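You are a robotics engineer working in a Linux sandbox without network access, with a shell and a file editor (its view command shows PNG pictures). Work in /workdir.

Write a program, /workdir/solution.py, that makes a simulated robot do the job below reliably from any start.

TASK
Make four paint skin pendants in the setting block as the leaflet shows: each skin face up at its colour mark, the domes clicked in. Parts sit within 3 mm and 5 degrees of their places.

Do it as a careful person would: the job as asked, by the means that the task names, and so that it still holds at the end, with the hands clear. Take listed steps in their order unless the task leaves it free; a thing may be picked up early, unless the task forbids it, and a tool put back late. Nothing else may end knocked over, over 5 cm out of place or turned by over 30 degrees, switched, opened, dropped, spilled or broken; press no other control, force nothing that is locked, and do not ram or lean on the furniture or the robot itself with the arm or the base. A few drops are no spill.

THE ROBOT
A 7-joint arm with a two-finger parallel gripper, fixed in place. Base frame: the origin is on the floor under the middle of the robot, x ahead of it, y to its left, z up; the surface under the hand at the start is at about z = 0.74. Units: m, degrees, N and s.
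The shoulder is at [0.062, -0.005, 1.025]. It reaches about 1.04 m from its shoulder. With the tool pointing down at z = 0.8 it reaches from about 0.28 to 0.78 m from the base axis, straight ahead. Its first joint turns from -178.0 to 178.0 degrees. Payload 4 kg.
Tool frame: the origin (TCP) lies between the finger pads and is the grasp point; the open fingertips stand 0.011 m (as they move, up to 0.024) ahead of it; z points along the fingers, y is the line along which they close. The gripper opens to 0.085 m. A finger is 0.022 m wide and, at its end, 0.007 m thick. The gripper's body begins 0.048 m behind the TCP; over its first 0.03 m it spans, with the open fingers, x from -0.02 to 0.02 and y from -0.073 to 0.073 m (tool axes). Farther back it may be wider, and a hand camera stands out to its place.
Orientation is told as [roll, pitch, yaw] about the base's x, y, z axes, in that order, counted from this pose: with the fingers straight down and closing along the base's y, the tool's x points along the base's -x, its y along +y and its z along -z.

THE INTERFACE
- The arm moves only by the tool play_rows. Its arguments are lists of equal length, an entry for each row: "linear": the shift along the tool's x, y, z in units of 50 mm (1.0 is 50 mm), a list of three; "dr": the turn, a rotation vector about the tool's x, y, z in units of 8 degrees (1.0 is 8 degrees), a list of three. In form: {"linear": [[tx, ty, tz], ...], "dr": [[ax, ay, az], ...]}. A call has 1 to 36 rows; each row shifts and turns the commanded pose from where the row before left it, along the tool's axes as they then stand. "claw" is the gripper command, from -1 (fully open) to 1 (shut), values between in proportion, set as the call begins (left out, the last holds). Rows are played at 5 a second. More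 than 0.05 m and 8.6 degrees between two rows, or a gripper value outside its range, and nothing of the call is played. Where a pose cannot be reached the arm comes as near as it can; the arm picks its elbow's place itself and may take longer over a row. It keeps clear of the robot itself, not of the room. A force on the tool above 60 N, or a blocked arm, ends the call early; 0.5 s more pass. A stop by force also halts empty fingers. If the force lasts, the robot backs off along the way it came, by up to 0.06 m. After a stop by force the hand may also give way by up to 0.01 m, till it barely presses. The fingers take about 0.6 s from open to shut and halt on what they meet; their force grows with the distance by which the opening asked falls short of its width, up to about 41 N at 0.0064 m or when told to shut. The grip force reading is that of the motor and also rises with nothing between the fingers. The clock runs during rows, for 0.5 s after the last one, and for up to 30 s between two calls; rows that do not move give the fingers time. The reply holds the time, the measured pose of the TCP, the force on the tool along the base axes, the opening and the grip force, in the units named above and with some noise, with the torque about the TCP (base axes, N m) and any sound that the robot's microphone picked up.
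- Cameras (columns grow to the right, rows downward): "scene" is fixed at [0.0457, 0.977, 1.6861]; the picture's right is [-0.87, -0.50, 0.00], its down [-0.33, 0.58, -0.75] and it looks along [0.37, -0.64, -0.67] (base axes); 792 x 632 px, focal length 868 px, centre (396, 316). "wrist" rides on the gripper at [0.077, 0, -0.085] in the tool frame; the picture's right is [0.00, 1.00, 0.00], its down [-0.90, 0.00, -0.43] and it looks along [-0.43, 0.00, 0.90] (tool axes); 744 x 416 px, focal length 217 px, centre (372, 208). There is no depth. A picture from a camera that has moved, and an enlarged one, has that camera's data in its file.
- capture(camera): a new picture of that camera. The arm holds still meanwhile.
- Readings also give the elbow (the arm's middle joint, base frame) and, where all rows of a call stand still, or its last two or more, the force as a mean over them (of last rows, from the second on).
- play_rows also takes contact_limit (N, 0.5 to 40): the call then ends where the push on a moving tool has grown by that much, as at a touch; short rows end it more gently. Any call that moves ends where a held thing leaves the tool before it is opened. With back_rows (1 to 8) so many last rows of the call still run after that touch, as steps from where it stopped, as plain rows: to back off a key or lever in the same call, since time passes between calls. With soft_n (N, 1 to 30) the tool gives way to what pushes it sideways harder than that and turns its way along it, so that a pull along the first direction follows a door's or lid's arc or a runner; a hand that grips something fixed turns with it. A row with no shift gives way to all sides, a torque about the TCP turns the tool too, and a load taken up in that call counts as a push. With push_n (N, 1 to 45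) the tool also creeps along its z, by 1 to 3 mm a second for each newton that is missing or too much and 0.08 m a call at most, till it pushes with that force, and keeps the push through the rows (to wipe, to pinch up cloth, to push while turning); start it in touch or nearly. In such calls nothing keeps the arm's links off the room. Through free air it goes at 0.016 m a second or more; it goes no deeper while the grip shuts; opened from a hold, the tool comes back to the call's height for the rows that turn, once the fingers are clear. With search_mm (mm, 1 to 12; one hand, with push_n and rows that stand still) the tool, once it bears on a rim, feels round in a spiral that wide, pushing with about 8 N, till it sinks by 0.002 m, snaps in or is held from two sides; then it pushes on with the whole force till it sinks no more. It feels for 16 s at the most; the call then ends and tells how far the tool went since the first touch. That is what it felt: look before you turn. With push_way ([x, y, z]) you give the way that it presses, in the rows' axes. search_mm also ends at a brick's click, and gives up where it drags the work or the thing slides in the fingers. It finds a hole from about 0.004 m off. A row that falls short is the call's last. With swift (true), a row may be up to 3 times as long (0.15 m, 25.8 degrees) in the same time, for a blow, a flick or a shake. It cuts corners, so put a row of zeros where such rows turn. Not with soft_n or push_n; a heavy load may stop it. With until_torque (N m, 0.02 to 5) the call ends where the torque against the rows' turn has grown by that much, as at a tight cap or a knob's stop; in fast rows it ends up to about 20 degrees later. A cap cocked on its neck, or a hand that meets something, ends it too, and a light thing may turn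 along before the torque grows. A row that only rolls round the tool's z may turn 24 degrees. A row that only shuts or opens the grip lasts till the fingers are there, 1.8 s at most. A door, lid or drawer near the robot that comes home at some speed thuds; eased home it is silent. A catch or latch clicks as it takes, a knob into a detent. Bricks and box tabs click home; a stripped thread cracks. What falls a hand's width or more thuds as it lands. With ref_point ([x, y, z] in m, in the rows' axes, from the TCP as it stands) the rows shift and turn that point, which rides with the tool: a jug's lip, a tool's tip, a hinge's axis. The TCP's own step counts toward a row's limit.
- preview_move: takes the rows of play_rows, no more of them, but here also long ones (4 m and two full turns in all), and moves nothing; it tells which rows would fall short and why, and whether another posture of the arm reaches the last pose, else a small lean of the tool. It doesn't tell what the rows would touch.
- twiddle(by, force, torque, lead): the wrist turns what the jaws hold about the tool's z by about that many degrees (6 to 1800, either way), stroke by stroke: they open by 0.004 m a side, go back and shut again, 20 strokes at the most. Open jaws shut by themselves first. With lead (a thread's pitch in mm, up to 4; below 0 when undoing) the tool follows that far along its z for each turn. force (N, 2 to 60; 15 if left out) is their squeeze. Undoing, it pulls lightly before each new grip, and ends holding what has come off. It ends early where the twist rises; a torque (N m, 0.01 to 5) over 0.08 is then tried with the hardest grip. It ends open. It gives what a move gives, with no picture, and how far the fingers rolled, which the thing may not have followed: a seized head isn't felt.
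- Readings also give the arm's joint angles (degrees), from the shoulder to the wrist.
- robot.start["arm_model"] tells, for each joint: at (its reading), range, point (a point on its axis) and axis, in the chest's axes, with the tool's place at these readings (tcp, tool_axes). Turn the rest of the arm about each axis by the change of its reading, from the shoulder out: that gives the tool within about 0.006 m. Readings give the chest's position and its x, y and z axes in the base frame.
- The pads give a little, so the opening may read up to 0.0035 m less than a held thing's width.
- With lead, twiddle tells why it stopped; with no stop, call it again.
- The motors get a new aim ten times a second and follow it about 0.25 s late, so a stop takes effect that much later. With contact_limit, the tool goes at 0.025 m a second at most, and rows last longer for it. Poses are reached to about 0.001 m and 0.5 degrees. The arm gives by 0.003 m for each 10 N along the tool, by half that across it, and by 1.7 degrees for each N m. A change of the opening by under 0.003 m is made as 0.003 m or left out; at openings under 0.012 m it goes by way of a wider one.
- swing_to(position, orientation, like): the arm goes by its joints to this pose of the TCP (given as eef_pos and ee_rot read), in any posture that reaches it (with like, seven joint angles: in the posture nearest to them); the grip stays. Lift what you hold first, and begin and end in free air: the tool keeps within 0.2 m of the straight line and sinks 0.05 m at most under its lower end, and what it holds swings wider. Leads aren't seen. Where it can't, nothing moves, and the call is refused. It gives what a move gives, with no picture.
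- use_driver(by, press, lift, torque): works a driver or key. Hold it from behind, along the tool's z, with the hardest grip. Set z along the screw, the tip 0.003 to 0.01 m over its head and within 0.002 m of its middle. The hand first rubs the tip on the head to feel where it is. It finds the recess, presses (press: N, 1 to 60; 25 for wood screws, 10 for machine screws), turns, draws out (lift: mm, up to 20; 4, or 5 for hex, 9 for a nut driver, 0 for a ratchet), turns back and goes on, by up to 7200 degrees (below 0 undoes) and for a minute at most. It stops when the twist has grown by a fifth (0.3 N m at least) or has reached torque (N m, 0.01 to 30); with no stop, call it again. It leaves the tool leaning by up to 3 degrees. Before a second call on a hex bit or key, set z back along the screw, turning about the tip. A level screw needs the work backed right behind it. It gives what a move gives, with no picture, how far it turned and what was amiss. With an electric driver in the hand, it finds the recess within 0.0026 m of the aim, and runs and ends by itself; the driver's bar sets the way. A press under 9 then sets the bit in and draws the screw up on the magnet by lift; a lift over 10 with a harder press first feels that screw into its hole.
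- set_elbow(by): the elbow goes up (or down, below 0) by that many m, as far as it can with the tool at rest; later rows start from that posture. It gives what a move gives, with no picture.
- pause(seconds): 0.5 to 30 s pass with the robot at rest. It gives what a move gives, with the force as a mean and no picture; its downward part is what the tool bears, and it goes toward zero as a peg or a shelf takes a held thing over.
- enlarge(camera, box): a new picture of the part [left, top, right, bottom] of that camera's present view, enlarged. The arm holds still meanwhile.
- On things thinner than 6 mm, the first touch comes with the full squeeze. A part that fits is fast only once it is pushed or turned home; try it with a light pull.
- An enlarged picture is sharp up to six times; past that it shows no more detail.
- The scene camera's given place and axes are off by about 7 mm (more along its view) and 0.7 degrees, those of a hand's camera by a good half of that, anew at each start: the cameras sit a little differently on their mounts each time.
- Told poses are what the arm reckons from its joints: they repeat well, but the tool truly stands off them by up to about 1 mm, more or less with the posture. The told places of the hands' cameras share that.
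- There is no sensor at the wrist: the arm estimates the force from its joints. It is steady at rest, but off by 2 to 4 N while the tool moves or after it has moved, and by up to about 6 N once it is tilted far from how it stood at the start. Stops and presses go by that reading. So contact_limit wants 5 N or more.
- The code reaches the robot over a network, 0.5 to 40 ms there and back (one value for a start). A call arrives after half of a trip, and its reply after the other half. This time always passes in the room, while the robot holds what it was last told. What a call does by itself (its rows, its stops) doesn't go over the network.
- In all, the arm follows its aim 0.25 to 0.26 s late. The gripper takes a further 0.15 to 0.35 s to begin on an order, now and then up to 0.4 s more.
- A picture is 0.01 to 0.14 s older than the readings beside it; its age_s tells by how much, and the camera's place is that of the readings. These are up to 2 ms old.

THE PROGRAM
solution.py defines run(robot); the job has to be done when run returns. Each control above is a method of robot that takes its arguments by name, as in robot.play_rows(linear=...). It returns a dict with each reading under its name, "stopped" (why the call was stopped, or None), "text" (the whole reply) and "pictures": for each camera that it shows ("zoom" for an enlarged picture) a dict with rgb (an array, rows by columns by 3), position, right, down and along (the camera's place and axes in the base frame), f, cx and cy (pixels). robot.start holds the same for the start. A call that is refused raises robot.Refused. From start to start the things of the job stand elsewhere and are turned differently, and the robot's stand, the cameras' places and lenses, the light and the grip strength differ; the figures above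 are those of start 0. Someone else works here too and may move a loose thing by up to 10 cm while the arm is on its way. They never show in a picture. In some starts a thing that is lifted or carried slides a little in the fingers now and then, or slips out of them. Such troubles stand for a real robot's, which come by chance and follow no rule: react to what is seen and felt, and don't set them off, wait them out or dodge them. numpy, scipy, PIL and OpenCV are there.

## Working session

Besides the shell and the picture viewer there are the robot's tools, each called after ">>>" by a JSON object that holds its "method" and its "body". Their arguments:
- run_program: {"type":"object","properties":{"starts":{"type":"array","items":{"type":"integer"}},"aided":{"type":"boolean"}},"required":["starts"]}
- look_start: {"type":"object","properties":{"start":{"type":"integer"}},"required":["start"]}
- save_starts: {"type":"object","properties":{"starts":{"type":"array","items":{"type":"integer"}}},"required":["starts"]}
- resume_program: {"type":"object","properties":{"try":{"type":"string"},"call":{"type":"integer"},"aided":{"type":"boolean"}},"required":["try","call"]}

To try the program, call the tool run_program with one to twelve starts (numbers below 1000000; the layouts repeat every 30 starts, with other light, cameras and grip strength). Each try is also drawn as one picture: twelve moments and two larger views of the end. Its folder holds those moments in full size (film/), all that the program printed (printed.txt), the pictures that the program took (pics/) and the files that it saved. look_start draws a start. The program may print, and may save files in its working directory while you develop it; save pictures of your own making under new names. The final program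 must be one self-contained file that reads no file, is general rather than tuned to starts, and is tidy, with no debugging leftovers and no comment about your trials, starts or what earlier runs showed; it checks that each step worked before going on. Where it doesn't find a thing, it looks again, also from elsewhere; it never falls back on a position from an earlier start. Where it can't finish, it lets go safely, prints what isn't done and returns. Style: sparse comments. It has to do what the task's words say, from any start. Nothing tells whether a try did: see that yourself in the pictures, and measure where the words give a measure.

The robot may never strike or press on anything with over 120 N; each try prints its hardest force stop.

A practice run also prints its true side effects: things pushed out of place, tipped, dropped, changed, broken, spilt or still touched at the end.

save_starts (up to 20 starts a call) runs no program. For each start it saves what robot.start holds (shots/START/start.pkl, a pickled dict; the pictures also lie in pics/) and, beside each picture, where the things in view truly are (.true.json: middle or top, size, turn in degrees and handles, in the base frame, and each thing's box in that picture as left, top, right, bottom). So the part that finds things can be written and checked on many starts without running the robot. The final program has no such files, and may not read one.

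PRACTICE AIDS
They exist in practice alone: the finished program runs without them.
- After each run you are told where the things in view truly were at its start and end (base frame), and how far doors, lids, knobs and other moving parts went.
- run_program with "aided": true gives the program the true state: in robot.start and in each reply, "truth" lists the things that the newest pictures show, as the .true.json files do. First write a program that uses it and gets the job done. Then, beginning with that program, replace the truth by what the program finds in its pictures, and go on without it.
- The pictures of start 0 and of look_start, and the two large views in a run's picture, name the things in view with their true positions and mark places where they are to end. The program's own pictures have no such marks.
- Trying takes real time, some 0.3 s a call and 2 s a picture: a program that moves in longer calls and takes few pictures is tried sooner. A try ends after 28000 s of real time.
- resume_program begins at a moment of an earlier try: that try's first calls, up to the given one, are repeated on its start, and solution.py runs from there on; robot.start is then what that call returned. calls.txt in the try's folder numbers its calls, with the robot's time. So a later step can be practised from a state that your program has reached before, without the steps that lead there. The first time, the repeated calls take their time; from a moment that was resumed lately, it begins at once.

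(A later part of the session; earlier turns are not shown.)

```bash
cd /workdir/dev; wc -l src/*.py; cat src/a_head.py src/b_arm.py src/c_view.py src/d_models.py
```

```text
   98 src/a_head.py
  129 src/b_arm.py
  113 src/c_view.py
  115 src/d_models.py
  197 src/e_parts.py
  113 src/f_table.py
   71 src/g_eyes.py
  227 src/h_bench.py
  229 src/i_hand.py
  246 src/j_job.py
 1538 total
"""Makes four paint skin pendants in the setting block: trays, then skins, then domes."""
import copy

import cv2
import numpy as np
from scipy import ndimage
from scipy.spatial.transform import Rotation

MM = 0.001
UP = np.array([0.0, 0.0, 1.0])
TOOL_DOWN = np.diag([-1.0, 1.0, -1.0])
CAMERA_AT = np.array([0.077, 0.0, -0.085])
CAMERA_AXES = np.array([[0.0, -0.9031, -0.4295], [1.0, 0.0, 0.0], [0.0, -0.4295, 0.9031]])
WRIST_BEHIND = 0.3095
WRIST_REACH = 0.722
MAX_SPIN = 150.0
FULL_OPEN = 85 * MM
HAND_CORNERS = np.array([(100, 25, -75), (100, -25, -75), (20, 73, -48), (20, -73, -48), (-20, 73, -48),
                         (-20, -73, -48), (-45, 0, -130), (-45, 0, -310), (45, 0, -310), (0, 45, -310),
                         (0, -45, -310)]) * MM

TABLE_Z = 0.74
BOARD_Z = TABLE_Z + 8.7 * MM
BLOCK_Z = TABLE_Z + 24 * MM
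TRAVEL_Z = TABLE_Z + 0.085
NEAR_ZONE = 0.55
NO_FENCE = np.zeros(3), 1.0
STANDPOINTS = ((0.185, 0.03, 0), (0.185, -0.03, 0.08), (0.185, -0.03, -0.08))


class Trouble(Exception):
    """A step did not work."""


class Missing(Trouble):
    """A search of the whole table has not turned up a part."""


class Lost(Trouble):
    """A part has gone astray somewhere along a way."""

    def __init__(self, why, way):
        super().__init__(why)
        self.way = way


def unit(v):
    return v / np.maximum(np.linalg.norm(v, axis=-1, keepdims=True), 1e-12)


def wrap(degrees):
    return (degrees + 180.0) % 360.0 - 180.0


def turn(vector):
    return Rotation.from_rotvec(vector).as_matrix()


def turn_z(degrees):
    return turn(UP * np.radians(degrees))


def heading(v):
    return np.degrees(np.arctan2(v[1], v[0]))


def towards(degrees):
    a = np.radians(degrees)
    return np.stack([np.cos(a), np.sin(a), np.zeros_like(a)], -1)


def at_height(p, z):
    return np.array([p[0], p[1], z])


def apart(a, b):
    return float(np.hypot(a[0] - b[0], a[1] - b[1]))


def ring_round(p, radius):
    """Points that frame a thing of this radius."""
    ring = p + radius * towards(np.arange(0, 360, 30.0))
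    return np.vstack([ring, ring + 10 * MM * UP])


def lean_of(axis):
    """The shortest rotation vector that takes the vertical to this axis."""
    return unit(np.cross(UP, axis)) * np.arccos(np.clip(axis[2], -1, 1))


def tilt_of(axis):
    return np.degrees(np.arccos(np.clip(axis[2], -1, 1)))


def tip_ahead(opening):
    """How far the fingertips stand ahead of the TCP at this opening."""
    return np.sqrt(0.05715 ** 2 - (opening / 2 - 0.0065) ** 2) - 0.033


class Arm:
    """Absolute moves. Spin is the hand's turn from having its camera on the far side."""

    def __init__(self, robot):
        self.robot = robot
        self.shoulder = np.array(robot.start["chest position"]) + robot.start["arm_model"]["point"][1]
        self.read(robot.start)
        self.aim, self.aim_rot = self.pos, self.rot
        self.opening, self.fence = None, NO_FENCE

    def read(self, reply):
        self.pos = np.array(reply["eef_pos"], float)
        self.rot = Rotation.from_euler("xyz", reply["ee_rot"], degrees=True).as_matrix() @ TOOL_DOWN
        self.gap = reply["finger_gap"]
        self.force = np.array(reply["contact_force"], float)
        self.roll_joint = reply["joint angles"][6]
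        self.text = reply["text"]
        self.rested = False

    def rest(self):
        """Lets the arm come to rest, and keeps the record of its aim from drifting."""
        if not self.rested:
            self.read(self.robot.pause(seconds=0.5))
            self.rested = True
            error, twist = self.pos - self.aim, Rotation.from_matrix(self.rot @ self.aim_rot.T).as_rotvec()
            self.aim = self.aim + error * (1 if np.linalg.norm(error) > 1.5 * MM else 0.4)
            self.aim_rot = turn(twist * (1 if np.linalg.norm(twist) > np.radians(1) else 0.2)) @ self.aim_rot

    def bearing(self, p):
        return heading(p - self.shoulder)

    def attitude(self, p, spin=0.0, lean=0.0):
        outward = turn(np.array([0.0, -np.radians(lean), 0.0]))
        return turn_z(self.bearing(p)) @ outward @ turn_z(spin + 180) @ TOOL_DOWN

    def spin_of(self, p, rot):
        upright = turn(-lean_of(-rot[:, 2])) @ rot
        return wrap(heading(upright[:, 0]) - self.bearing(p))

    def reaches(self, p, rot):
        stretch = np.linalg.norm(p - WRIST_BEHIND * rot[:, 2] - self.shoulder)
        return 0.3 < stretch < WRIST_REACH and abs(self.spin_of(p, rot)) <= MAX_SPIN

    def crowding(self, p, rot):
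        """How far the hand intrudes on the plane of the leaflet, which leans away from its foot."""
        corners, (normal, distance) = p + HAND_CORNERS @ rot.T, self.fence
        return max((corners @ normal - distance - 0.45 * (corners[:, 2] - TABLE_Z)).max() + 20 * MM, 0)

    def plan(self, poses, step):
        """Rows through the poses; the wrist turns the way that keeps it off its end stop."""
        p, rot = self.aim, self.aim_rot
        spin = self.roll_joint + wrap(self.spin_of(p, rot) - self.roll_joint)
        linear, dr = [], []
        for goal, goal_rot in poses:
            goal_spin = self.spin_of(goal, goal_rot)
            p0, lean0, yaw0 = p, lean_of(-rot[:, 2]), spin + self.bearing(p)
            lean1, yaw1 = lean_of(-goal_rot[:, 2]), goal_spin + self.bearing(goal)
            angle = abs(yaw1 - yaw0) + np.degrees(np.linalg.norm(lean1 - lean0))
            count = int(np.ceil(max(np.linalg.norm(goal - p0) / step, angle / 8, 1)))
            for t in np.arange(1, count + 1) / count:
                q = p0 + t * (goal - p0)
                q_rot = turn(lean0 + t * (lean1 - lean0)) @ turn_z(yaw0 + t * (yaw1 - yaw0) + 180) @ TOOL_DOWN
                linear.append((rot.T @ (q - p) / 0.05).tolist())
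                dr.append((Rotation.from_matrix(rot.T @ q_rot).as_rotvec(degrees=True) / 8).tolist())
                p, rot = q, q_rot
            spin = goal_spin
        return linear, dr

    def follow(self, poses, step=0.04, **options):
        """Plays the way through the poses and tells whether it got to the end."""
        linear, dr = self.plan(poses, step)
        for i in range(0, len(linear), 36):
            reply = self.robot.play_rows(linear=linear[i:i + 36], dr=dr[i:i + 36], **options)
            self.read(reply)
            if reply["stopped"] or "out of reach" in self.text:
                self.aim, self.aim_rot = self.pos, self.rot
                return False
        self.aim, self.aim_rot = poses[-1]
        return True

    def move(self, p, rot=None, **options):
        return self.follow([(p, self.aim_rot if rot is None else rot)], **options)

    def travel(self, p, rot, height=TRAVEL_Z):
        """Up to the given height, across, round the robot's body if need be, and down to the pose."""
        poses, sweep = [], wrap(self.bearing(p) - self.bearing(self.aim))
        if self.aim[2] < height - MM:
            poses += [(at_height(self.aim, height), self.aim_rot)] * 2
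        if abs(sweep) > 60:
            midway = at_height(self.shoulder + 0.42 * towards(self.bearing(p) - sweep / 2), max(p[2], height))
            poses.append((midway, self.attitude(midway)))
        if p[2] < height - MM:
            poses += [(at_height(p, height), rot)] * 2
        return self.follow(poses + [(p, rot)])

    def feel(self, way, step=MM):
        """Goes that way till it touches something, and tells whether it did."""
        start, rot = self.aim, self.aim_rot
        stopped = not self.move(start + way, step=step, contact_limit=6)
        gone = unit(way) @ (self.pos - start)
        if "row's line" in self.text:
            self.aim, self.aim_rot = start + gone * unit(way), rot
        return stopped or gone < np.linalg.norm(way) - 1.5 * MM

    def land(self):
        """Goes down in small steps till the fingertips rest lightly on something."""
        unloaded = self.force[2]
        for _ in range(9):
            self.move(self.aim - 0.8 * MM * UP)
            if self.force[2] > unloaded + 3:
                return

    def set_opening(self, opening):
        if opening != self.opening:
            claw = float(np.clip(1 - 2 * opening / FULL_OPEN, -1, 1))
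            self.read(self.robot.play_rows(linear=[[0, 0, 0]], dr=[[0, 0, 0]], claw=claw))
            self.opening = opening

    def camera_pose(self, eye, lean):
        """The tool pose that puts the camera at the eye point. It leans out as far as reach demands,
        and stands back as far as the leaflet does."""
        for back in np.arange(0, 0.15, 0.015):
            for angle in np.arange(lean + 200 * back, 45, 2.0):
                rot = self.attitude(eye, 0.0, angle)
                p = eye - rot @ CAMERA_AT - back * towards(self.bearing(eye))
                if self.reaches(p, rot) and not self.crowding(p, rot):
                    return p, rot
        return None

class View:
    """A wrist picture, with the camera's told pose corrected by the mount's error."""

    def __init__(self, picture, tool_pos, gap, mount):
        self.rgb = np.ascontiguousarray(picture["rgb"][..., :3], np.float32)
        self.smooth = cv2.GaussianBlur(self.rgb, (0, 0), 0.8)
        self.f = picture["f"]
        self.centre = np.array([picture["cx"], picture["cy"]])
        axes = np.array([picture["right"], picture["down"], picture["along"]], float).T
        self.told_axes = Rotation.from_matrix(axes).as_matrix()
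        self.tool_pos, self.tool_rot, self.gap = tool_pos, self.told_axes @ CAMERA_AXES.T, gap
        self.told_eye = tool_pos + self.tool_rot @ CAMERA_AT
        self.valid = np.ones(self.rgb.shape[:2], np.uint8)
        self.set_mount(mount)

    def set_mount(self, mount):
        self.eye = self.told_eye + self.tool_rot @ mount[:3]
        self.axes = self.told_axes @ turn(mount[3:])

    def project(self, points):
        q = (points - self.eye) @ self.axes
        return self.centre + self.f * q[..., :2] / np.maximum(q[..., 2:], 1e-3)

    def trace(self, points, tangents):
        """Pixels and unit normals of a curve. Run anticlockwise, its normals point outward."""
        uv = self.project(points)
        along = unit(self.project(points + 1e-4 * tangents) - uv)
        return uv, np.stack([-along[..., 1], along[..., 0]], -1)

    def inside(self, uv, margin=2):
        height, width = self.rgb.shape[:2]
        return ((uv[..., 0] > margin) & (uv[..., 0] < width - margin)
                & (uv[..., 1] > margin) & (uv[..., 1] < height - margin))

    def clear_of_hand(self, uv):
        """Which pixels show neither a finger nor the gripper's body."""
        rays = np.concatenate([(uv - self.centre) / self.f, np.ones_like(uv[..., :1])], -1) @ self.axes.T
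        rays, eye = rays @ self.tool_rot, (self.eye - self.tool_pos) @ self.tool_rot
        hit = eye + rays * (tip_ahead(self.gap) - eye[2]) / np.maximum(rays[..., 2:], 1e-3)
        between = (np.abs(hit[..., 1]) < self.gap / 2 - 0.7 * MM) & (hit[..., 0] > -0.035)
        return (hit[..., 0] > 12 * MM) | between

    def matrix(self):
        """Takes directions in the base frame to pixel indices."""
        cx, cy = self.centre - 0.5
        return np.array([[self.f, 0, cx], [0, self.f, cy], [0, 0, 1]]) @ self.axes.T

    def from_above(self, middle, count, step):
        """The same sight redrawn as a square plan of the level through the middle: x right, y up."""
        plan = copy.copy(self)
        plan.axes, plan.f = np.diag([1.0, -1.0, -1.0]), (self.eye[2] - middle[2]) / step
        plan.centre = count / 2 - (middle - self.eye)[:2] * (1, -1) / step
        warp = self.matrix() @ np.linalg.inv(plan.matrix())
        flags = cv2.INTER_LINEAR | cv2.WARP_INVERSE_MAP
        plan.smooth = cv2.warpPerspective(self.smooth, warp, (count, count), None, flags, cv2.BORDER_REPLICATE)
        plan.valid = cv2.warpPerspective(self.valid, warp, (count, count), None, flags)
        plan.rgb = plan.smooth
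        return plan


def sample(image, uv):
    maps = (uv.reshape(-1, uv.shape[-2], 2) - 0.5).astype(np.float32)
    values = cv2.remap(image, maps, None, cv2.INTER_LINEAR, borderMode=cv2.BORDER_REPLICATE)
    return values.reshape(uv.shape[:-1] + image.shape[2:])


def nearest_edges(view, uv, normal, sign, reach):
    """For each point the offset to the best edge along its normal, and that edge's strength.
    Sign 1 wants it brighter behind the normal, -1 darker, 0 takes any change of colour."""
    steps = np.arange(-reach - 1, reach + 1.01, 0.5)
    profile = sample(view.smooth, uv[:, None] + steps[None, :, None] * normal[:, None])
    slope = profile[:, :-2] - profile[:, 2:]
    steps = steps[1:-1]
    strength = np.where(sign[:, None] == 0, np.sqrt((slope ** 2).mean(-1)), sign[:, None] * slope.mean(-1))
    middle = strength[:, 1:-1]
    peak = (middle >= strength[:, :-2]) & (middle > strength[:, 2:]) & (middle > 0)
    merit = peak * np.sqrt(np.abs(middle)) * np.exp(-(steps[1:-1] / reach) ** 2)
    best = merit.argmax(1) + 1
    rows = np.arange(len(uv))
    a, b, c = (strength[rows, best + k] for k in (-1, 0, 1))
    offset = steps[best] + 0.25 * np.clip((a - c) / np.minimum(a - 2 * b + c, -1e-6), -1, 1)
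    return offset, np.where(merit.max(1) > 0, b, 0.0)


def fit_edges(views, outline, x, spread, reaches, faint=2.0):
    """Draws a model onto the pictures' edges. outline(x, view) gives pixels, normals, signs and
    weights; spread tells how far each parameter may stray. Returns the parameters and the share
    of the outline that lies on an edge."""
    start, spread = np.array(x, float), np.asarray(spread, float)
    x, count, share = start.copy(), len(start), 0.0
    for reach in reaches:
        jacobians, offsets, weights, total = [], [], [], 0.0
        for view in views:
            uv, normal, sign, weight = outline(x, view)
            weight = weight * view.inside(uv)
            offset, strength = nearest_edges(view, uv, normal, sign, reach)
            shifted = [outline(x + 1e-3 * step, view)[0] - uv for step in np.diag(spread)]
            jacobians.append(1e3 * np.einsum("knc,nc->nk", np.array(shifted), normal))
            offsets.append(offset)
            weights.append(weight * (strength > faint))
            total += weight.sum()
        jacobian, offset, weight = np.vstack(jacobians), np.concatenate(offsets), np.concatenate(weights)
        strayed = (x - start) / spread
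        step = np.zeros(count)
        for width in np.geomspace(reach, max(reach / 5, 0.6), 5):
            w = weight / (1 + ((offset - jacobian @ step) / width) ** 2) ** 2
            step = np.linalg.solve(jacobian.T @ (w[:, None] * jacobian) + np.eye(count),
                                   jacobian.T @ (w * offset) - strayed)
        x = x + step * spread
        share = (weight * (np.abs(offset - jacobian @ step) < 1.2)).sum() / max(total, 1e-6)
    return x, share


NEST_PITCH, NEST_Y, MARK_Y = 57.6 * MM, 7 * MM, -30.7 * MM
RING_IN, RING_OUT, RING_HEIGHT = 18.65 * MM, 22.33 * MM, 2.5 * MM
MARK_SIZE = np.array([26.05, 14.12]) * MM
BLOCK_SIZE = np.array([250, 90]) * MM
NEST_X = (np.arange(4) - 1.5) * NEST_PITCH


def finger_edges(gap):
    """Points and tangents of the fingertips' outline, in the tool frame."""
    along = np.linspace(0, 1, 8)[:, None]
    lines = np.array([[(10.5, 5.5, -1.6), (10.5, 1.5, -1.6)], [(6, -0.3, 0), (-6, -0.3, 0)],
                      [(11, 6.5, -8), (11, 6.5, -4)]]) * MM + (0, gap / 2, tip_ahead(gap))
    lines = np.concatenate([lines, lines[:, ::-1] * (1, -1, 1)])
    points = np.vstack([a + along * (b - a) for a, b in lines])
    return points, np.repeat(unit(lines[:, 1] - lines[:, 0]), len(along), 0)


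def finger_outline(view):
    points, tangents = finger_edges(view.gap)
    uv, normal = view.trace(view.tool_pos + points @ view.tool_rot.T, tangents @ view.tool_rot.T)
    return uv, normal, -np.ones(len(uv)), np.ones(len(uv))


def rough_mount(view):
    """The camera's shift on its mount, to a millimetre, from where the dark fingers show."""
    points, tangents = finger_edges(view.gap)
    normal = finger_outline(view)[1]
    span = np.arange(-12, 12.1, 0.75) * MM
    shifts = np.stack(np.meshgrid(span, span, span[::2]), -1).reshape(-1, 3) @ CAMERA_AXES.T
    uv = view.project(view.tool_pos + (points[::2] - shifts[:, None]) @ view.tool_rot.T)
    grey = np.log(view.smooth.mean(2) + 10)
    contrast = sample(grey, uv + 4 * normal[::2]) - sample(grey, uv - 4 * normal[::2])
    return np.r_[shifts[np.minimum(contrast, 0.4).sum(1).argmax()], 0, 0, 0]


def block_outline(pose, view, empty=(True,) * 4):
    """The colour marks and those edges of the rings that hide their own sides."""
    origin, rot = pose[:3], turn_z(pose[3])
    eye = (view.told_eye - origin) @ rot
    angles = np.arange(120, 421, 10.0)
    radial, around = towards(angles), towards(angles + 90)
    along = np.linspace(-0.4, 0.4, 7)[:, None]
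    points, tangents, signs, weights = [], [], [], []
    for i, x in enumerate(NEST_X):
        centre = np.array([x, NEST_Y, RING_HEIGHT])
        far = radial @ unit(at_height(centre - eye, 0))
        for radius, way in ((RING_OUT, 1), (RING_IN, -1)):
            points.append(centre + radius * radial)
            tangents.append(way * around)
            signs.append(np.ones(len(angles)))
            weights.append((way * far > 0.1) * float(empty[i]))
        for k in range(4):
            out, side = towards(90.0 * k), towards(90.0 * k + 90)
            points.append((x, MARK_Y, 0) + MARK_SIZE[k % 2] / 2 * out + along * MARK_SIZE[1 - k % 2] * side)
            tangents.append(np.tile(side, (len(along), 1)))
            signs.append(np.zeros(len(along)))
            weights.append(np.ones(len(along)))
    uv, normal = view.trace(origin + np.vstack(points) @ rot.T, np.vstack(tangents) @ rot.T)
    return uv, normal, np.concatenate(signs), np.concatenate(weights) * view.clear_of_hand(uv)


def fit_mount(finger_views, block_view, block):
    """The camera's error on its mount: the fingers give its place, the level block its tilt."""
    views = finger_views + [block_view]
    mount = rough_mount(finger_views[0])

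    def outline(x, view):
        view.set_mount(x[:6])
        return block_outline(x[6:], view) if view is block_view else finger_outline(view)

    block_view.set_mount(mount)
    block = fit_edges([block_view], block_outline, block, [4 * MM] * 3 + [2], (24, 16, 10, 6))[0]
    spread = [MM] * 3 + [0.007] * 3 + [2 * MM] * 3 + [1]
    x = fit_edges(views, outline, np.r_[mount, block], spread, (10, 8, 5, 3, 2))[0]
    shares = [fit_edges([view], outline, x, np.full(10, 1e-7), (2,))[1] for view in views]
    return x[:6], x[6:], min(shares)


class Kind:
    """A round part, in mm: a wall, and on it a cap, or a rim with edges at the given radii.
    The shape of an upturned part names the kind that it is the back of."""

    def __init__(self, name, radius, wall, cap=0.0, rings=(), back_of=None):
        self.name, self.radius, self.wall, self.cap = name, radius * MM, wall * MM, cap * MM
        self.front = back_of or self
        self.height = self.wall + self.cap
        self.rings = np.multiply(rings, MM)

    def outline(self, base, axis, view, count=60):
        """Pixels, normals, signs and weights of the rings, or of the silhouette and the wall's top edge.
        Base and axis may hold many poses."""
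        base, axis = base[..., None, :], axis[..., None, :]
        angles = (np.arange(count)[:, None] + 0.5) * 2 * np.pi / count
        first = unit(np.cross(view.axes[:, 0], axis))
        radial = np.cos(angles) * first + np.sin(angles) * np.cross(axis, first)
        sight = view.eye - base - self.wall / 2 * axis - self.radius * radial
        near, above = (radial * sight).sum(-1, keepdims=True), (axis * sight).sum(-1, keepdims=True)
        if len(self.rings):
            curves = [radius * radial + self.wall * axis for radius in self.rings]
            weights = [1.0 * (above > 0)] * len(curves)
        else:
            bulge = unit(np.concatenate([self.radius * np.abs(above), -self.cap * near * np.sign(above)], -1))
            shoulder = self.radius * bulge[..., :1] * radial + (self.wall + self.cap * bulge[..., 1:]) * axis
            curves = [np.where(near * above < 0, shoulder, self.radius * radial), self.radius * radial + self.wall * axis]
            weights = [np.ones_like(near), 1.0 * (near > 0.1 * np.abs(above))]
        tangents = np.concatenate([np.cross(axis, radial)] * len(curves), -2)
        uv, normal = view.trace(base + np.concatenate(curves, -2), tangents)
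        return uv, normal, np.zeros(uv.shape[-2]), np.concatenate(weights, -2)[..., 0] * view.clear_of_hand(uv)


def axis_of(lean):
    """The unit axis whose horizontal angles from the vertical are these two, in radians."""
    angle = np.maximum(np.linalg.norm(lean, axis=-1, keepdims=True), 1e-9)
    return np.concatenate([np.sin(angle) * lean / angle, np.cos(angle)], -1)
```

```bash
cd /workdir/dev; cat src/e_parts.py src/f_table.py
```

```text
TRAY = Kind("tray", 17.85, 8.3, rings=(17.55, 16.46))
SKIN = Kind("skin", 14.65, 2.2)
DOME = Kind("dome", 15.24, 7.4, cap=4.3)
KINDS = (TRAY, SKIN, DOME)
TRAY_BACK = Kind("tray", 17.85, 9.4, rings=(17.1,), back_of=TRAY)
SKIN_BACK = Kind("skin", 14.65, 2.2, back_of=SKIN)
DOME_BACK = Kind("dome", 15.24, 7.4, back_of=DOME)
TOPS = np.array([0, 9.5, 9.5, 19]) * MM
LOOP_AT, LOOP_Z, LOOP_RADII = 21.43 * MM, 1.8 * MM, (5.04 * MM, 2.7 * MM)
GRID = 0.5 * MM
BINS = 12


def blurred(image, sigma):
    return cv2.GaussianBlur(image, (0, 0), sigma)


def edge_field(view, middle, count, slack):
    """A plan, and for each edge direction a map of where it has a sharp edge, however faint."""
    fine = view.from_above(middle, 2 * count, GRID / 2)
    soft = blurred(fine.smooth, 3)
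    gx, gy, sx, sy = (cv2.Sobel(image, -1, k, 1 - k) for image in (fine.smooth - soft, soft) for k in (1, 0))
    terms = np.dstack([(gx * gx - gy * gy).sum(2), 2 * (gx * gy).sum(2), (gx * gx + gy * gy).sum(2),
                       (sx * sx + sy * sy).sum(2)])
    terms = cv2.resize(blurred(terms, 1), (count, count), interpolation=cv2.INTER_AREA)
    plan = view.from_above(middle, count, GRID)
    valid = cv2.erode(plan.valid, np.ones((5, 5), np.uint8)) > 0
    grain = np.percentile(terms[valid, 2], 30) if valid.any() else 1.0
    scale = valid / (terms[..., 2] + 0.3 * terms[..., 3] + 4 * grain + 1)
    field = [np.maximum(scale * (terms[..., 0] * np.cos(a) + terms[..., 1] * np.sin(a)), 0) ** 2
             for a in np.arange(BINS) * 2 * np.pi / BINS]
    return plan, np.array([blurred(f.astype(np.float32), slack / GRID) for f in field])


def match(views, middle, span, guesses, slack):
    """Slides each guess (kind, heights, axes) about within span of the middle. For each it gives the
    best score at every place of the grid, and the index of the pose that scored it."""
    side = 2 * int(span / GRID) + 1
    count = side + 139
    fields = [edge_field(view, middle, count, slack) for view in views]
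    for kind, heights, axes in guesses:
        bases = at_height(middle, 0) + heights[:, None] * UP
        total = np.zeros((len(bases), side, side), np.float32)
        for plan, field in fields:
            windows = np.lib.stride_tricks.sliding_window_view(field, (side, side), (1, 2))
            uv, normal, _, weight = kind.outline(bases, axes, plan, 36)
            corner = np.clip(uv.astype(int) - side // 2, 0, count - side)
            way = np.round(np.arctan2(normal[..., 1], normal[..., 0]) * BINS / np.pi).astype(int) % BINS
            for i, used in enumerate(weight > 0):
                score = windows[way[i, used], corner[i, used, 1], corner[i, used, 0]].sum(0) / max(used.sum(), 20)
                total[i] += cv2.dilate(score, np.ones((3, 3), np.uint8)) / len(views)
        yield total.max(0), total.argmax(0)


def grid_point(middle, side, row, column):
    return middle + GRID * np.array([column - side // 2, side // 2 - row, 0])


def axes_round(tilts, step=6):
    """Axes at these tilts from the vertical, in all directions, about a step of degrees apart."""
    counts = [int(360 * np.sin(np.radians(tilt)) / step) + 1 for tilt in tilts]
    return np.vstack([axis_of(np.radians(tilt) * towards(np.arange(count) * 360.0 / count)[:, :2])
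                      for tilt, count in zip(tilts, counts)])


def round_things(view, middle, count):
    """Places of whatever has sharp edges all round it at about a part's radius."""
    field = edge_field(view, middle, count, 0.6 * MM)[1]
    disc = cv2.getStructuringElement(cv2.MORPH_ELLIPSE, (13, 13))
    field = np.pad([cv2.dilate(np.minimum(f / 0.3, 1), disc) for f in field], ((0, 0), (30, 30), (30, 30)))
    score = np.zeros((count, count), np.float32)
    for k in range(2 * BINS):
        u, v = np.round(30 + 30 * towards(180.0 * k / BINS)[:2]).astype(int)
        score += field[k % BINS, v:v + count, u:u + count] / (2 * BINS)
    score = blurred(score, 3)
    peaks = np.nonzero((score == ndimage.maximum_filter(score, 45)) & (score > 0.7))
    return [grid_point(middle, count, r, c) for r, c in zip(*peaks)]


def face_colour(view, centre, axis, radius=11 * MM):
    spread = np.vstack([r * towards(np.arange(0, 360, 12.0)) for r in np.linspace(0.3, 1, 6) * radius])
    return chroma(sample(view.smooth, view.project(centre + spread @ turn(lean_of(axis)).T)).mean(0))


def find_loop(tray, views):
    """The direction of a tray's loop, or None where it does not show."""
    upright = turn(lean_of(tray.axis))
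    angles = np.tile(np.arange(0, 360, 15.0), 2)
    radii = np.repeat(LOOP_RADII, len(angles) // 2)[:, None]
    height = tray.shape.wall if tray.upturned() else LOOP_Z

    def outline(x, view):
        local = LOOP_AT * towards(x)[..., None, :] + radii * towards(angles) + height * UP
        eye = (view.eye - tray.base) @ upright
        over_rim = local + (eye - local) * (tray.shape.wall - height) / max(eye[2] - height, MM)
        clear = np.minimum(*(np.linalg.norm(p[..., :2], axis=-1) for p in (local, over_rim))) > 18.5 * MM
        uv, normal = view.trace(tray.base + local @ upright.T, towards(angles + 90) @ upright.T)
        return uv, normal, np.zeros(len(angles)), 1.0 * (clear & view.clear_of_hand(uv) & view.inside(uv))

    ways, score, count = np.arange(0, 360.0), 0, 12
    for view in views:
        uv, normal, _, weight = outline(ways, view)
        across = 0.4 * MM * view.f / np.linalg.norm(tray.base - view.eye) * normal
        step = np.abs(sample(view.smooth, uv + across) - sample(view.smooth, uv - across)).max(-1)
        score, count = score + (weight * step / (step + 15)).sum(1), count + weight.sum(1)
    x, share = fit_edges(views, lambda x, view: outline(x[0], view), [ways[(score / count).argmax()]], [2], (6, 4, 3))
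    return upright @ towards(x[0]) if (score / count).max() > 0.25 else None


class Part:
    """A part as last seen. A tray's pointer is the direction of its loop."""

    def __init__(self, shape, base, axis, score=1.0):
        self.shape, self.kind, self.base, self.axis, self.score = shape, shape.front, base, axis, score
        self.share, self.pointer, self.colour = 0.0, None, 0j

    def upturned(self):
        return self.shape is not self.kind

    def moved(self, rot, shift):
        part = copy.copy(self)
        part.base, part.axis = rot @ self.base + shift, rot @ self.axis
        part.pointer = None if self.pointer is None else rot @ self.pointer
        return part

    def merit(self):
        return self.score * self.share

    def is_there(self):
        return self.score > 0.33 and self.share > 0.5

    def top(self):
        return self.base[2] + self.kind.height + self.kind.radius * np.hypot(*self.axis[:2])

    def read_face(self, views):
        """Finds a tray's loop or a skin's colour."""
        if self.kind is TRAY:
            self.pointer = find_loop(self, views)
        if self.kind is SKIN:
            self.colour = max((face_colour(view, self.base, self.axis) for view in views), key=abs)
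        return self

    def refine(self, views, spread=(MM, MM, MM, 0.05, 0.05), reach=0.9 * MM):
        """Fits the pose to the edges; each view may stand a little off its told place."""
        upright = turn(lean_of(self.axis))

        def outline(x, view):
            k = 5 + 2 * views.index(view)
            return self.shape.outline(x[:3] + view.axes[:, :2] @ x[k:k + 2], upright @ axis_of(x[3:5]), view)

        offsets = np.zeros(2 * len(views))
        spread = np.r_[spread, offsets + (0.1 * MM if len(views) > 1 else 1e-7)]
        pixels = reach * views[0].f / np.linalg.norm(self.base - views[0].eye)
        reaches = np.round(np.geomspace(max(pixels, 2), 2, 5))
        x, self.share = fit_edges(views, outline, np.r_[self.base, 0, 0, offsets], spread, reaches, 1.0)
        self.base, self.axis = x[:3], upright @ axis_of(x[3:5])
        return self

    def polished(self, views, spread=(MM, MM, MM, 0.05, 0.05), tries=12):
        """The best of several fits that start a little apart."""
        noise = np.random.default_rng(0).normal(0, 0.8, (tries, 5)) * spread
        best = copy.copy(self).refine(views, spread)
        for jolt in noise:
            if best.share > 0.85:
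                break
            trial = copy.copy(best)
            trial.base, trial.axis = best.base + jolt[:3], turn(lean_of(best.axis)) @ axis_of(jolt[3:])
            best = max(best, trial.refine(views, spread), key=lambda part: part.share)
        return best


def best_matches(views, middle, span, guesses, slack=0.5 * MM):
    parts = []
    for (kind, heights, axes), (score, pose) in zip(guesses, match(views, middle, span, guesses, slack)):
        row, column = np.unravel_index(blurred(score, 0.7).argmax(), score.shape)
        base = at_height(grid_point(middle, len(score), row, column), heights[pose[row, column]])
        parts.append(Part(kind, base, axes[pose[row, column]], score[row, column]))
    return parts


def resting_guess(kind, levels, floors, tilts=range(8, 49, 8)):
    """Poses of a part that lies level at one of the levels, or leans with its low edge on one of the floors."""
    axes = axes_round(tilts, 8)
    propped = np.add.outer(floors, kind.radius * np.hypot(axes[:, 0], axes[:, 1])).ravel()
    return kind, np.r_[levels, propped], np.vstack([UP] * len(levels) + [axes] * len(floors))


def locate(part, views, span, rises=(0,), axes=None):
    """The best pose within span of where the part is thought to be, raised and tipped as given."""
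    spread = [MM if span else 0.1 * MM] * 2 + [MM if len(rises) > 1 else 0.1 * MM] + [0.003 if axes is None else 0.04] * 2
    axes = part.axis[None] if axes is None else axes
    guess = part.shape, part.base[2] + np.repeat(rises, len(axes)), np.tile(axes, (len(rises), 1))
    seen = best_matches(views, part.base + part.kind.wall * UP, span, [guess], 0.3 * MM)[0].polished(views, spread)
    seen.pointer, seen.colour = part.pointer, part.colour
    return seen


def chroma(rgb):
    """Colour as a complex number: its angle is the hue, its size the saturation."""
    return rgb @ np.exp(2j * np.pi * np.arange(3) / 3) / (rgb.max(-1) + 15)


def disc(diameter):
    return cv2.getStructuringElement(cv2.MORPH_ELLIPSE, (diameter, diameter))


class Overview:
    """Wide pictures as one plan of the table, with colours told against that of the bare top."""
    COUNT, STEP = 700, 2 * MM

    def __init__(self, views, middle):
        rows, columns = np.mgrid[:self.COUNT, :self.COUNT] + 0.5
        self.middle = middle
        self.points = middle + self.STEP * np.dstack([columns - self.COUNT / 2, self.COUNT / 2 - rows, 0 * rows])
        self.rgb, nearest = np.zeros(self.points.shape, np.float32), np.full(rows.shape, np.inf)
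        for view in views:
            plan = view.from_above(middle, self.COUNT, self.STEP)
            distance = np.linalg.norm((self.points - view.eye)[..., :2], axis=2)
            better = (plan.valid > 0) & plan.clear_of_hand(np.dstack([columns, rows])) & (distance < nearest)
            self.rgb[better], nearest[better] = plan.rgb[better], distance[better]
        self.seen = np.isfinite(nearest)
        near = self.rgb[nearest < 0.3]
        self.top_colour = np.median(near[near[:, 0] >= np.percentile(near[:, 0], 35)], axis=0) + 1
        self.shade = self.rgb / self.top_colour
        self.dark = np.clip((0.8 - self.shade[..., 0]) / 0.15, 0, 1) * self.seen
        self.level = self.shade.mean(2)
        self.bare = (np.ptp(self.shade, axis=2) < 0.13 * self.level) & (np.abs(self.level - 0.9) < 0.4)

    def read(self, image, points):
        return sample(image, self.COUNT / 2 + (points - self.middle)[..., :2] * (1, -1) / self.STEP)

    def on_table(self, slab):
        """Whether bare top lies round the slab, as it does not round the leaflet's drawings."""
        band = self.seen & (np.abs(slab.outside(self.points) - 25 * MM) < 10 * MM)
        return self.bare[band].sum() > 0.35 * band.sum()

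    def block_guesses(self):
        """Poses at which four colour marks lie in a row on a dark block, best first."""
        vivid = np.minimum(np.ptp(self.rgb, axis=2) / self.top_colour.max(), 0.6)
        grey = self.dark * np.clip(1.5 - 4 * vivid, 0, 1)
        spots = blurred(vivid, 2.5) * blurred(self.dark, 8)
        spots = self.points[(spots == ndimage.maximum_filter(spots, 13)) & (spots > 0.08)]
        marks = np.array([(x + dx, MARK_Y, 0) for x in NEST_X for dx in (-5 * MM, 5 * MM)])
        bare = np.array([(x, y, 0) for x in np.arange(-2, 3) * NEST_PITCH for y in (MARK_Y, -12 * MM, 33 * MM)])
        guesses = []
        for a in spots:
            for b in spots[np.abs(np.linalg.norm(spots - a, axis=1) - 3 * NEST_PITCH) < 12 * MM]:
                rot = turn_z(heading(b - a))
                origin = (a + b) / 2 - rot[:, 1] * MARK_Y
                colourful = np.sort(self.read(vivid, origin + marks @ rot.T))[:4].mean()
                black = self.read(grey, origin + bare @ rot.T).mean()
                guesses.append((colourful * black ** 3, np.r_[origin, heading(b - a)]))
        guesses.sort(key=lambda guess: -guess[0])
        return [pose for score, pose in guesses[:3] if score > 0.17 and self.on_table(Slab(pose[:3], pose[3], BLOCK_SIZE))]

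    def boards(self, block):
        dark = (self.shade[..., 0] < 0.65) & (np.abs(chroma(self.rgb)) < 0.25) & self.seen
        dark &= block.outside(self.points) > 6 * MM
        labels = ndimage.label(cv2.morphologyEx(dark.astype(np.uint8), cv2.MORPH_OPEN, disc(7)))[0]
        areas = np.bincount(labels.ravel()) * self.STEP ** 2
        boards = []
        for label in np.nonzero((areas > 0.012) & (areas < 0.05))[0]:
            points = self.points[ndimage.binary_fill_holes(labels == label)]
            board = max((slab_round(points, yaw, self.STEP) for yaw in np.arange(0, 90.0)),
                        key=lambda slab: 2 * (slab.outside(points) < 0).sum() - slab.size.prod() / self.STEP ** 2)
            if board.size.min() > 0.11 and board.size.max() < 0.3 and self.on_table(board):
                boards.append(board)
        return boards

    def free_top(self, slabs):
        """A map of the free top, which ends at the leaflet, a cloth or the table's edge."""
        free = cv2.morphologyEx(self.bare.astype(np.uint8), cv2.MORPH_OPEN, disc(5))
        for slab in slabs:
            free |= slab.outside(self.points) < 10 * MM
        free |= np.linalg.norm(self.points[..., :2], axis=2) < NEAR_ZONE
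        labels = ndimage.label(cv2.morphologyEx(free, cv2.MORPH_CLOSE, disc(31)))[0]
        return labels == labels[self.COUNT // 2, self.COUNT // 2]

    def leaflet_foot(self, free):
        """The outward normal of the line along the leaflet's foot, and that line's distance from the robot."""
        paper = (self.points[ndimage.binary_opening(~free & (self.level > 0.7), iterations=3)] - self.middle)[:, :2]
        distance = np.linalg.norm(paper, axis=1)
        if not len(paper):
            return NO_FENCE
        normal = towards(heading(paper[distance < distance.min() + 15 * MM].mean(0)))
        return normal, normal @ self.middle + distance.min()


class Slab:
    """A rectangle on the table with a level top: a board or the block."""

    def __init__(self, centre, yaw, size):
        self.centre, self.yaw, self.size = centre, yaw, np.asarray(size)

    def outside(self, points):
        """How far the points lie outside of it; below 0 within."""
        return (np.abs(((points - self.centre) @ turn_z(self.yaw))[..., :2]) - self.size / 2).max(-1)


def slab_round(points, yaw, step):
    """The board of this yaw round the points, without their narrow spurs."""
    ends = []
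    for values in (points @ turn_z(yaw))[:, :2].T:
        counts, edges = np.histogram(values, np.arange(values.min() - step, values.max() + 2 * step, step))
        counts = ndimage.uniform_filter1d(counts, 3)
        wide = np.nonzero(counts > 0.35 * counts.max())[0]
        ends.append((edges[wide[0]], edges[wide[-1] + 1]))
    return Slab(turn_z(yaw) @ np.r_[np.mean(ends, 1), BOARD_Z], yaw, np.ptp(ends, axis=1))
```

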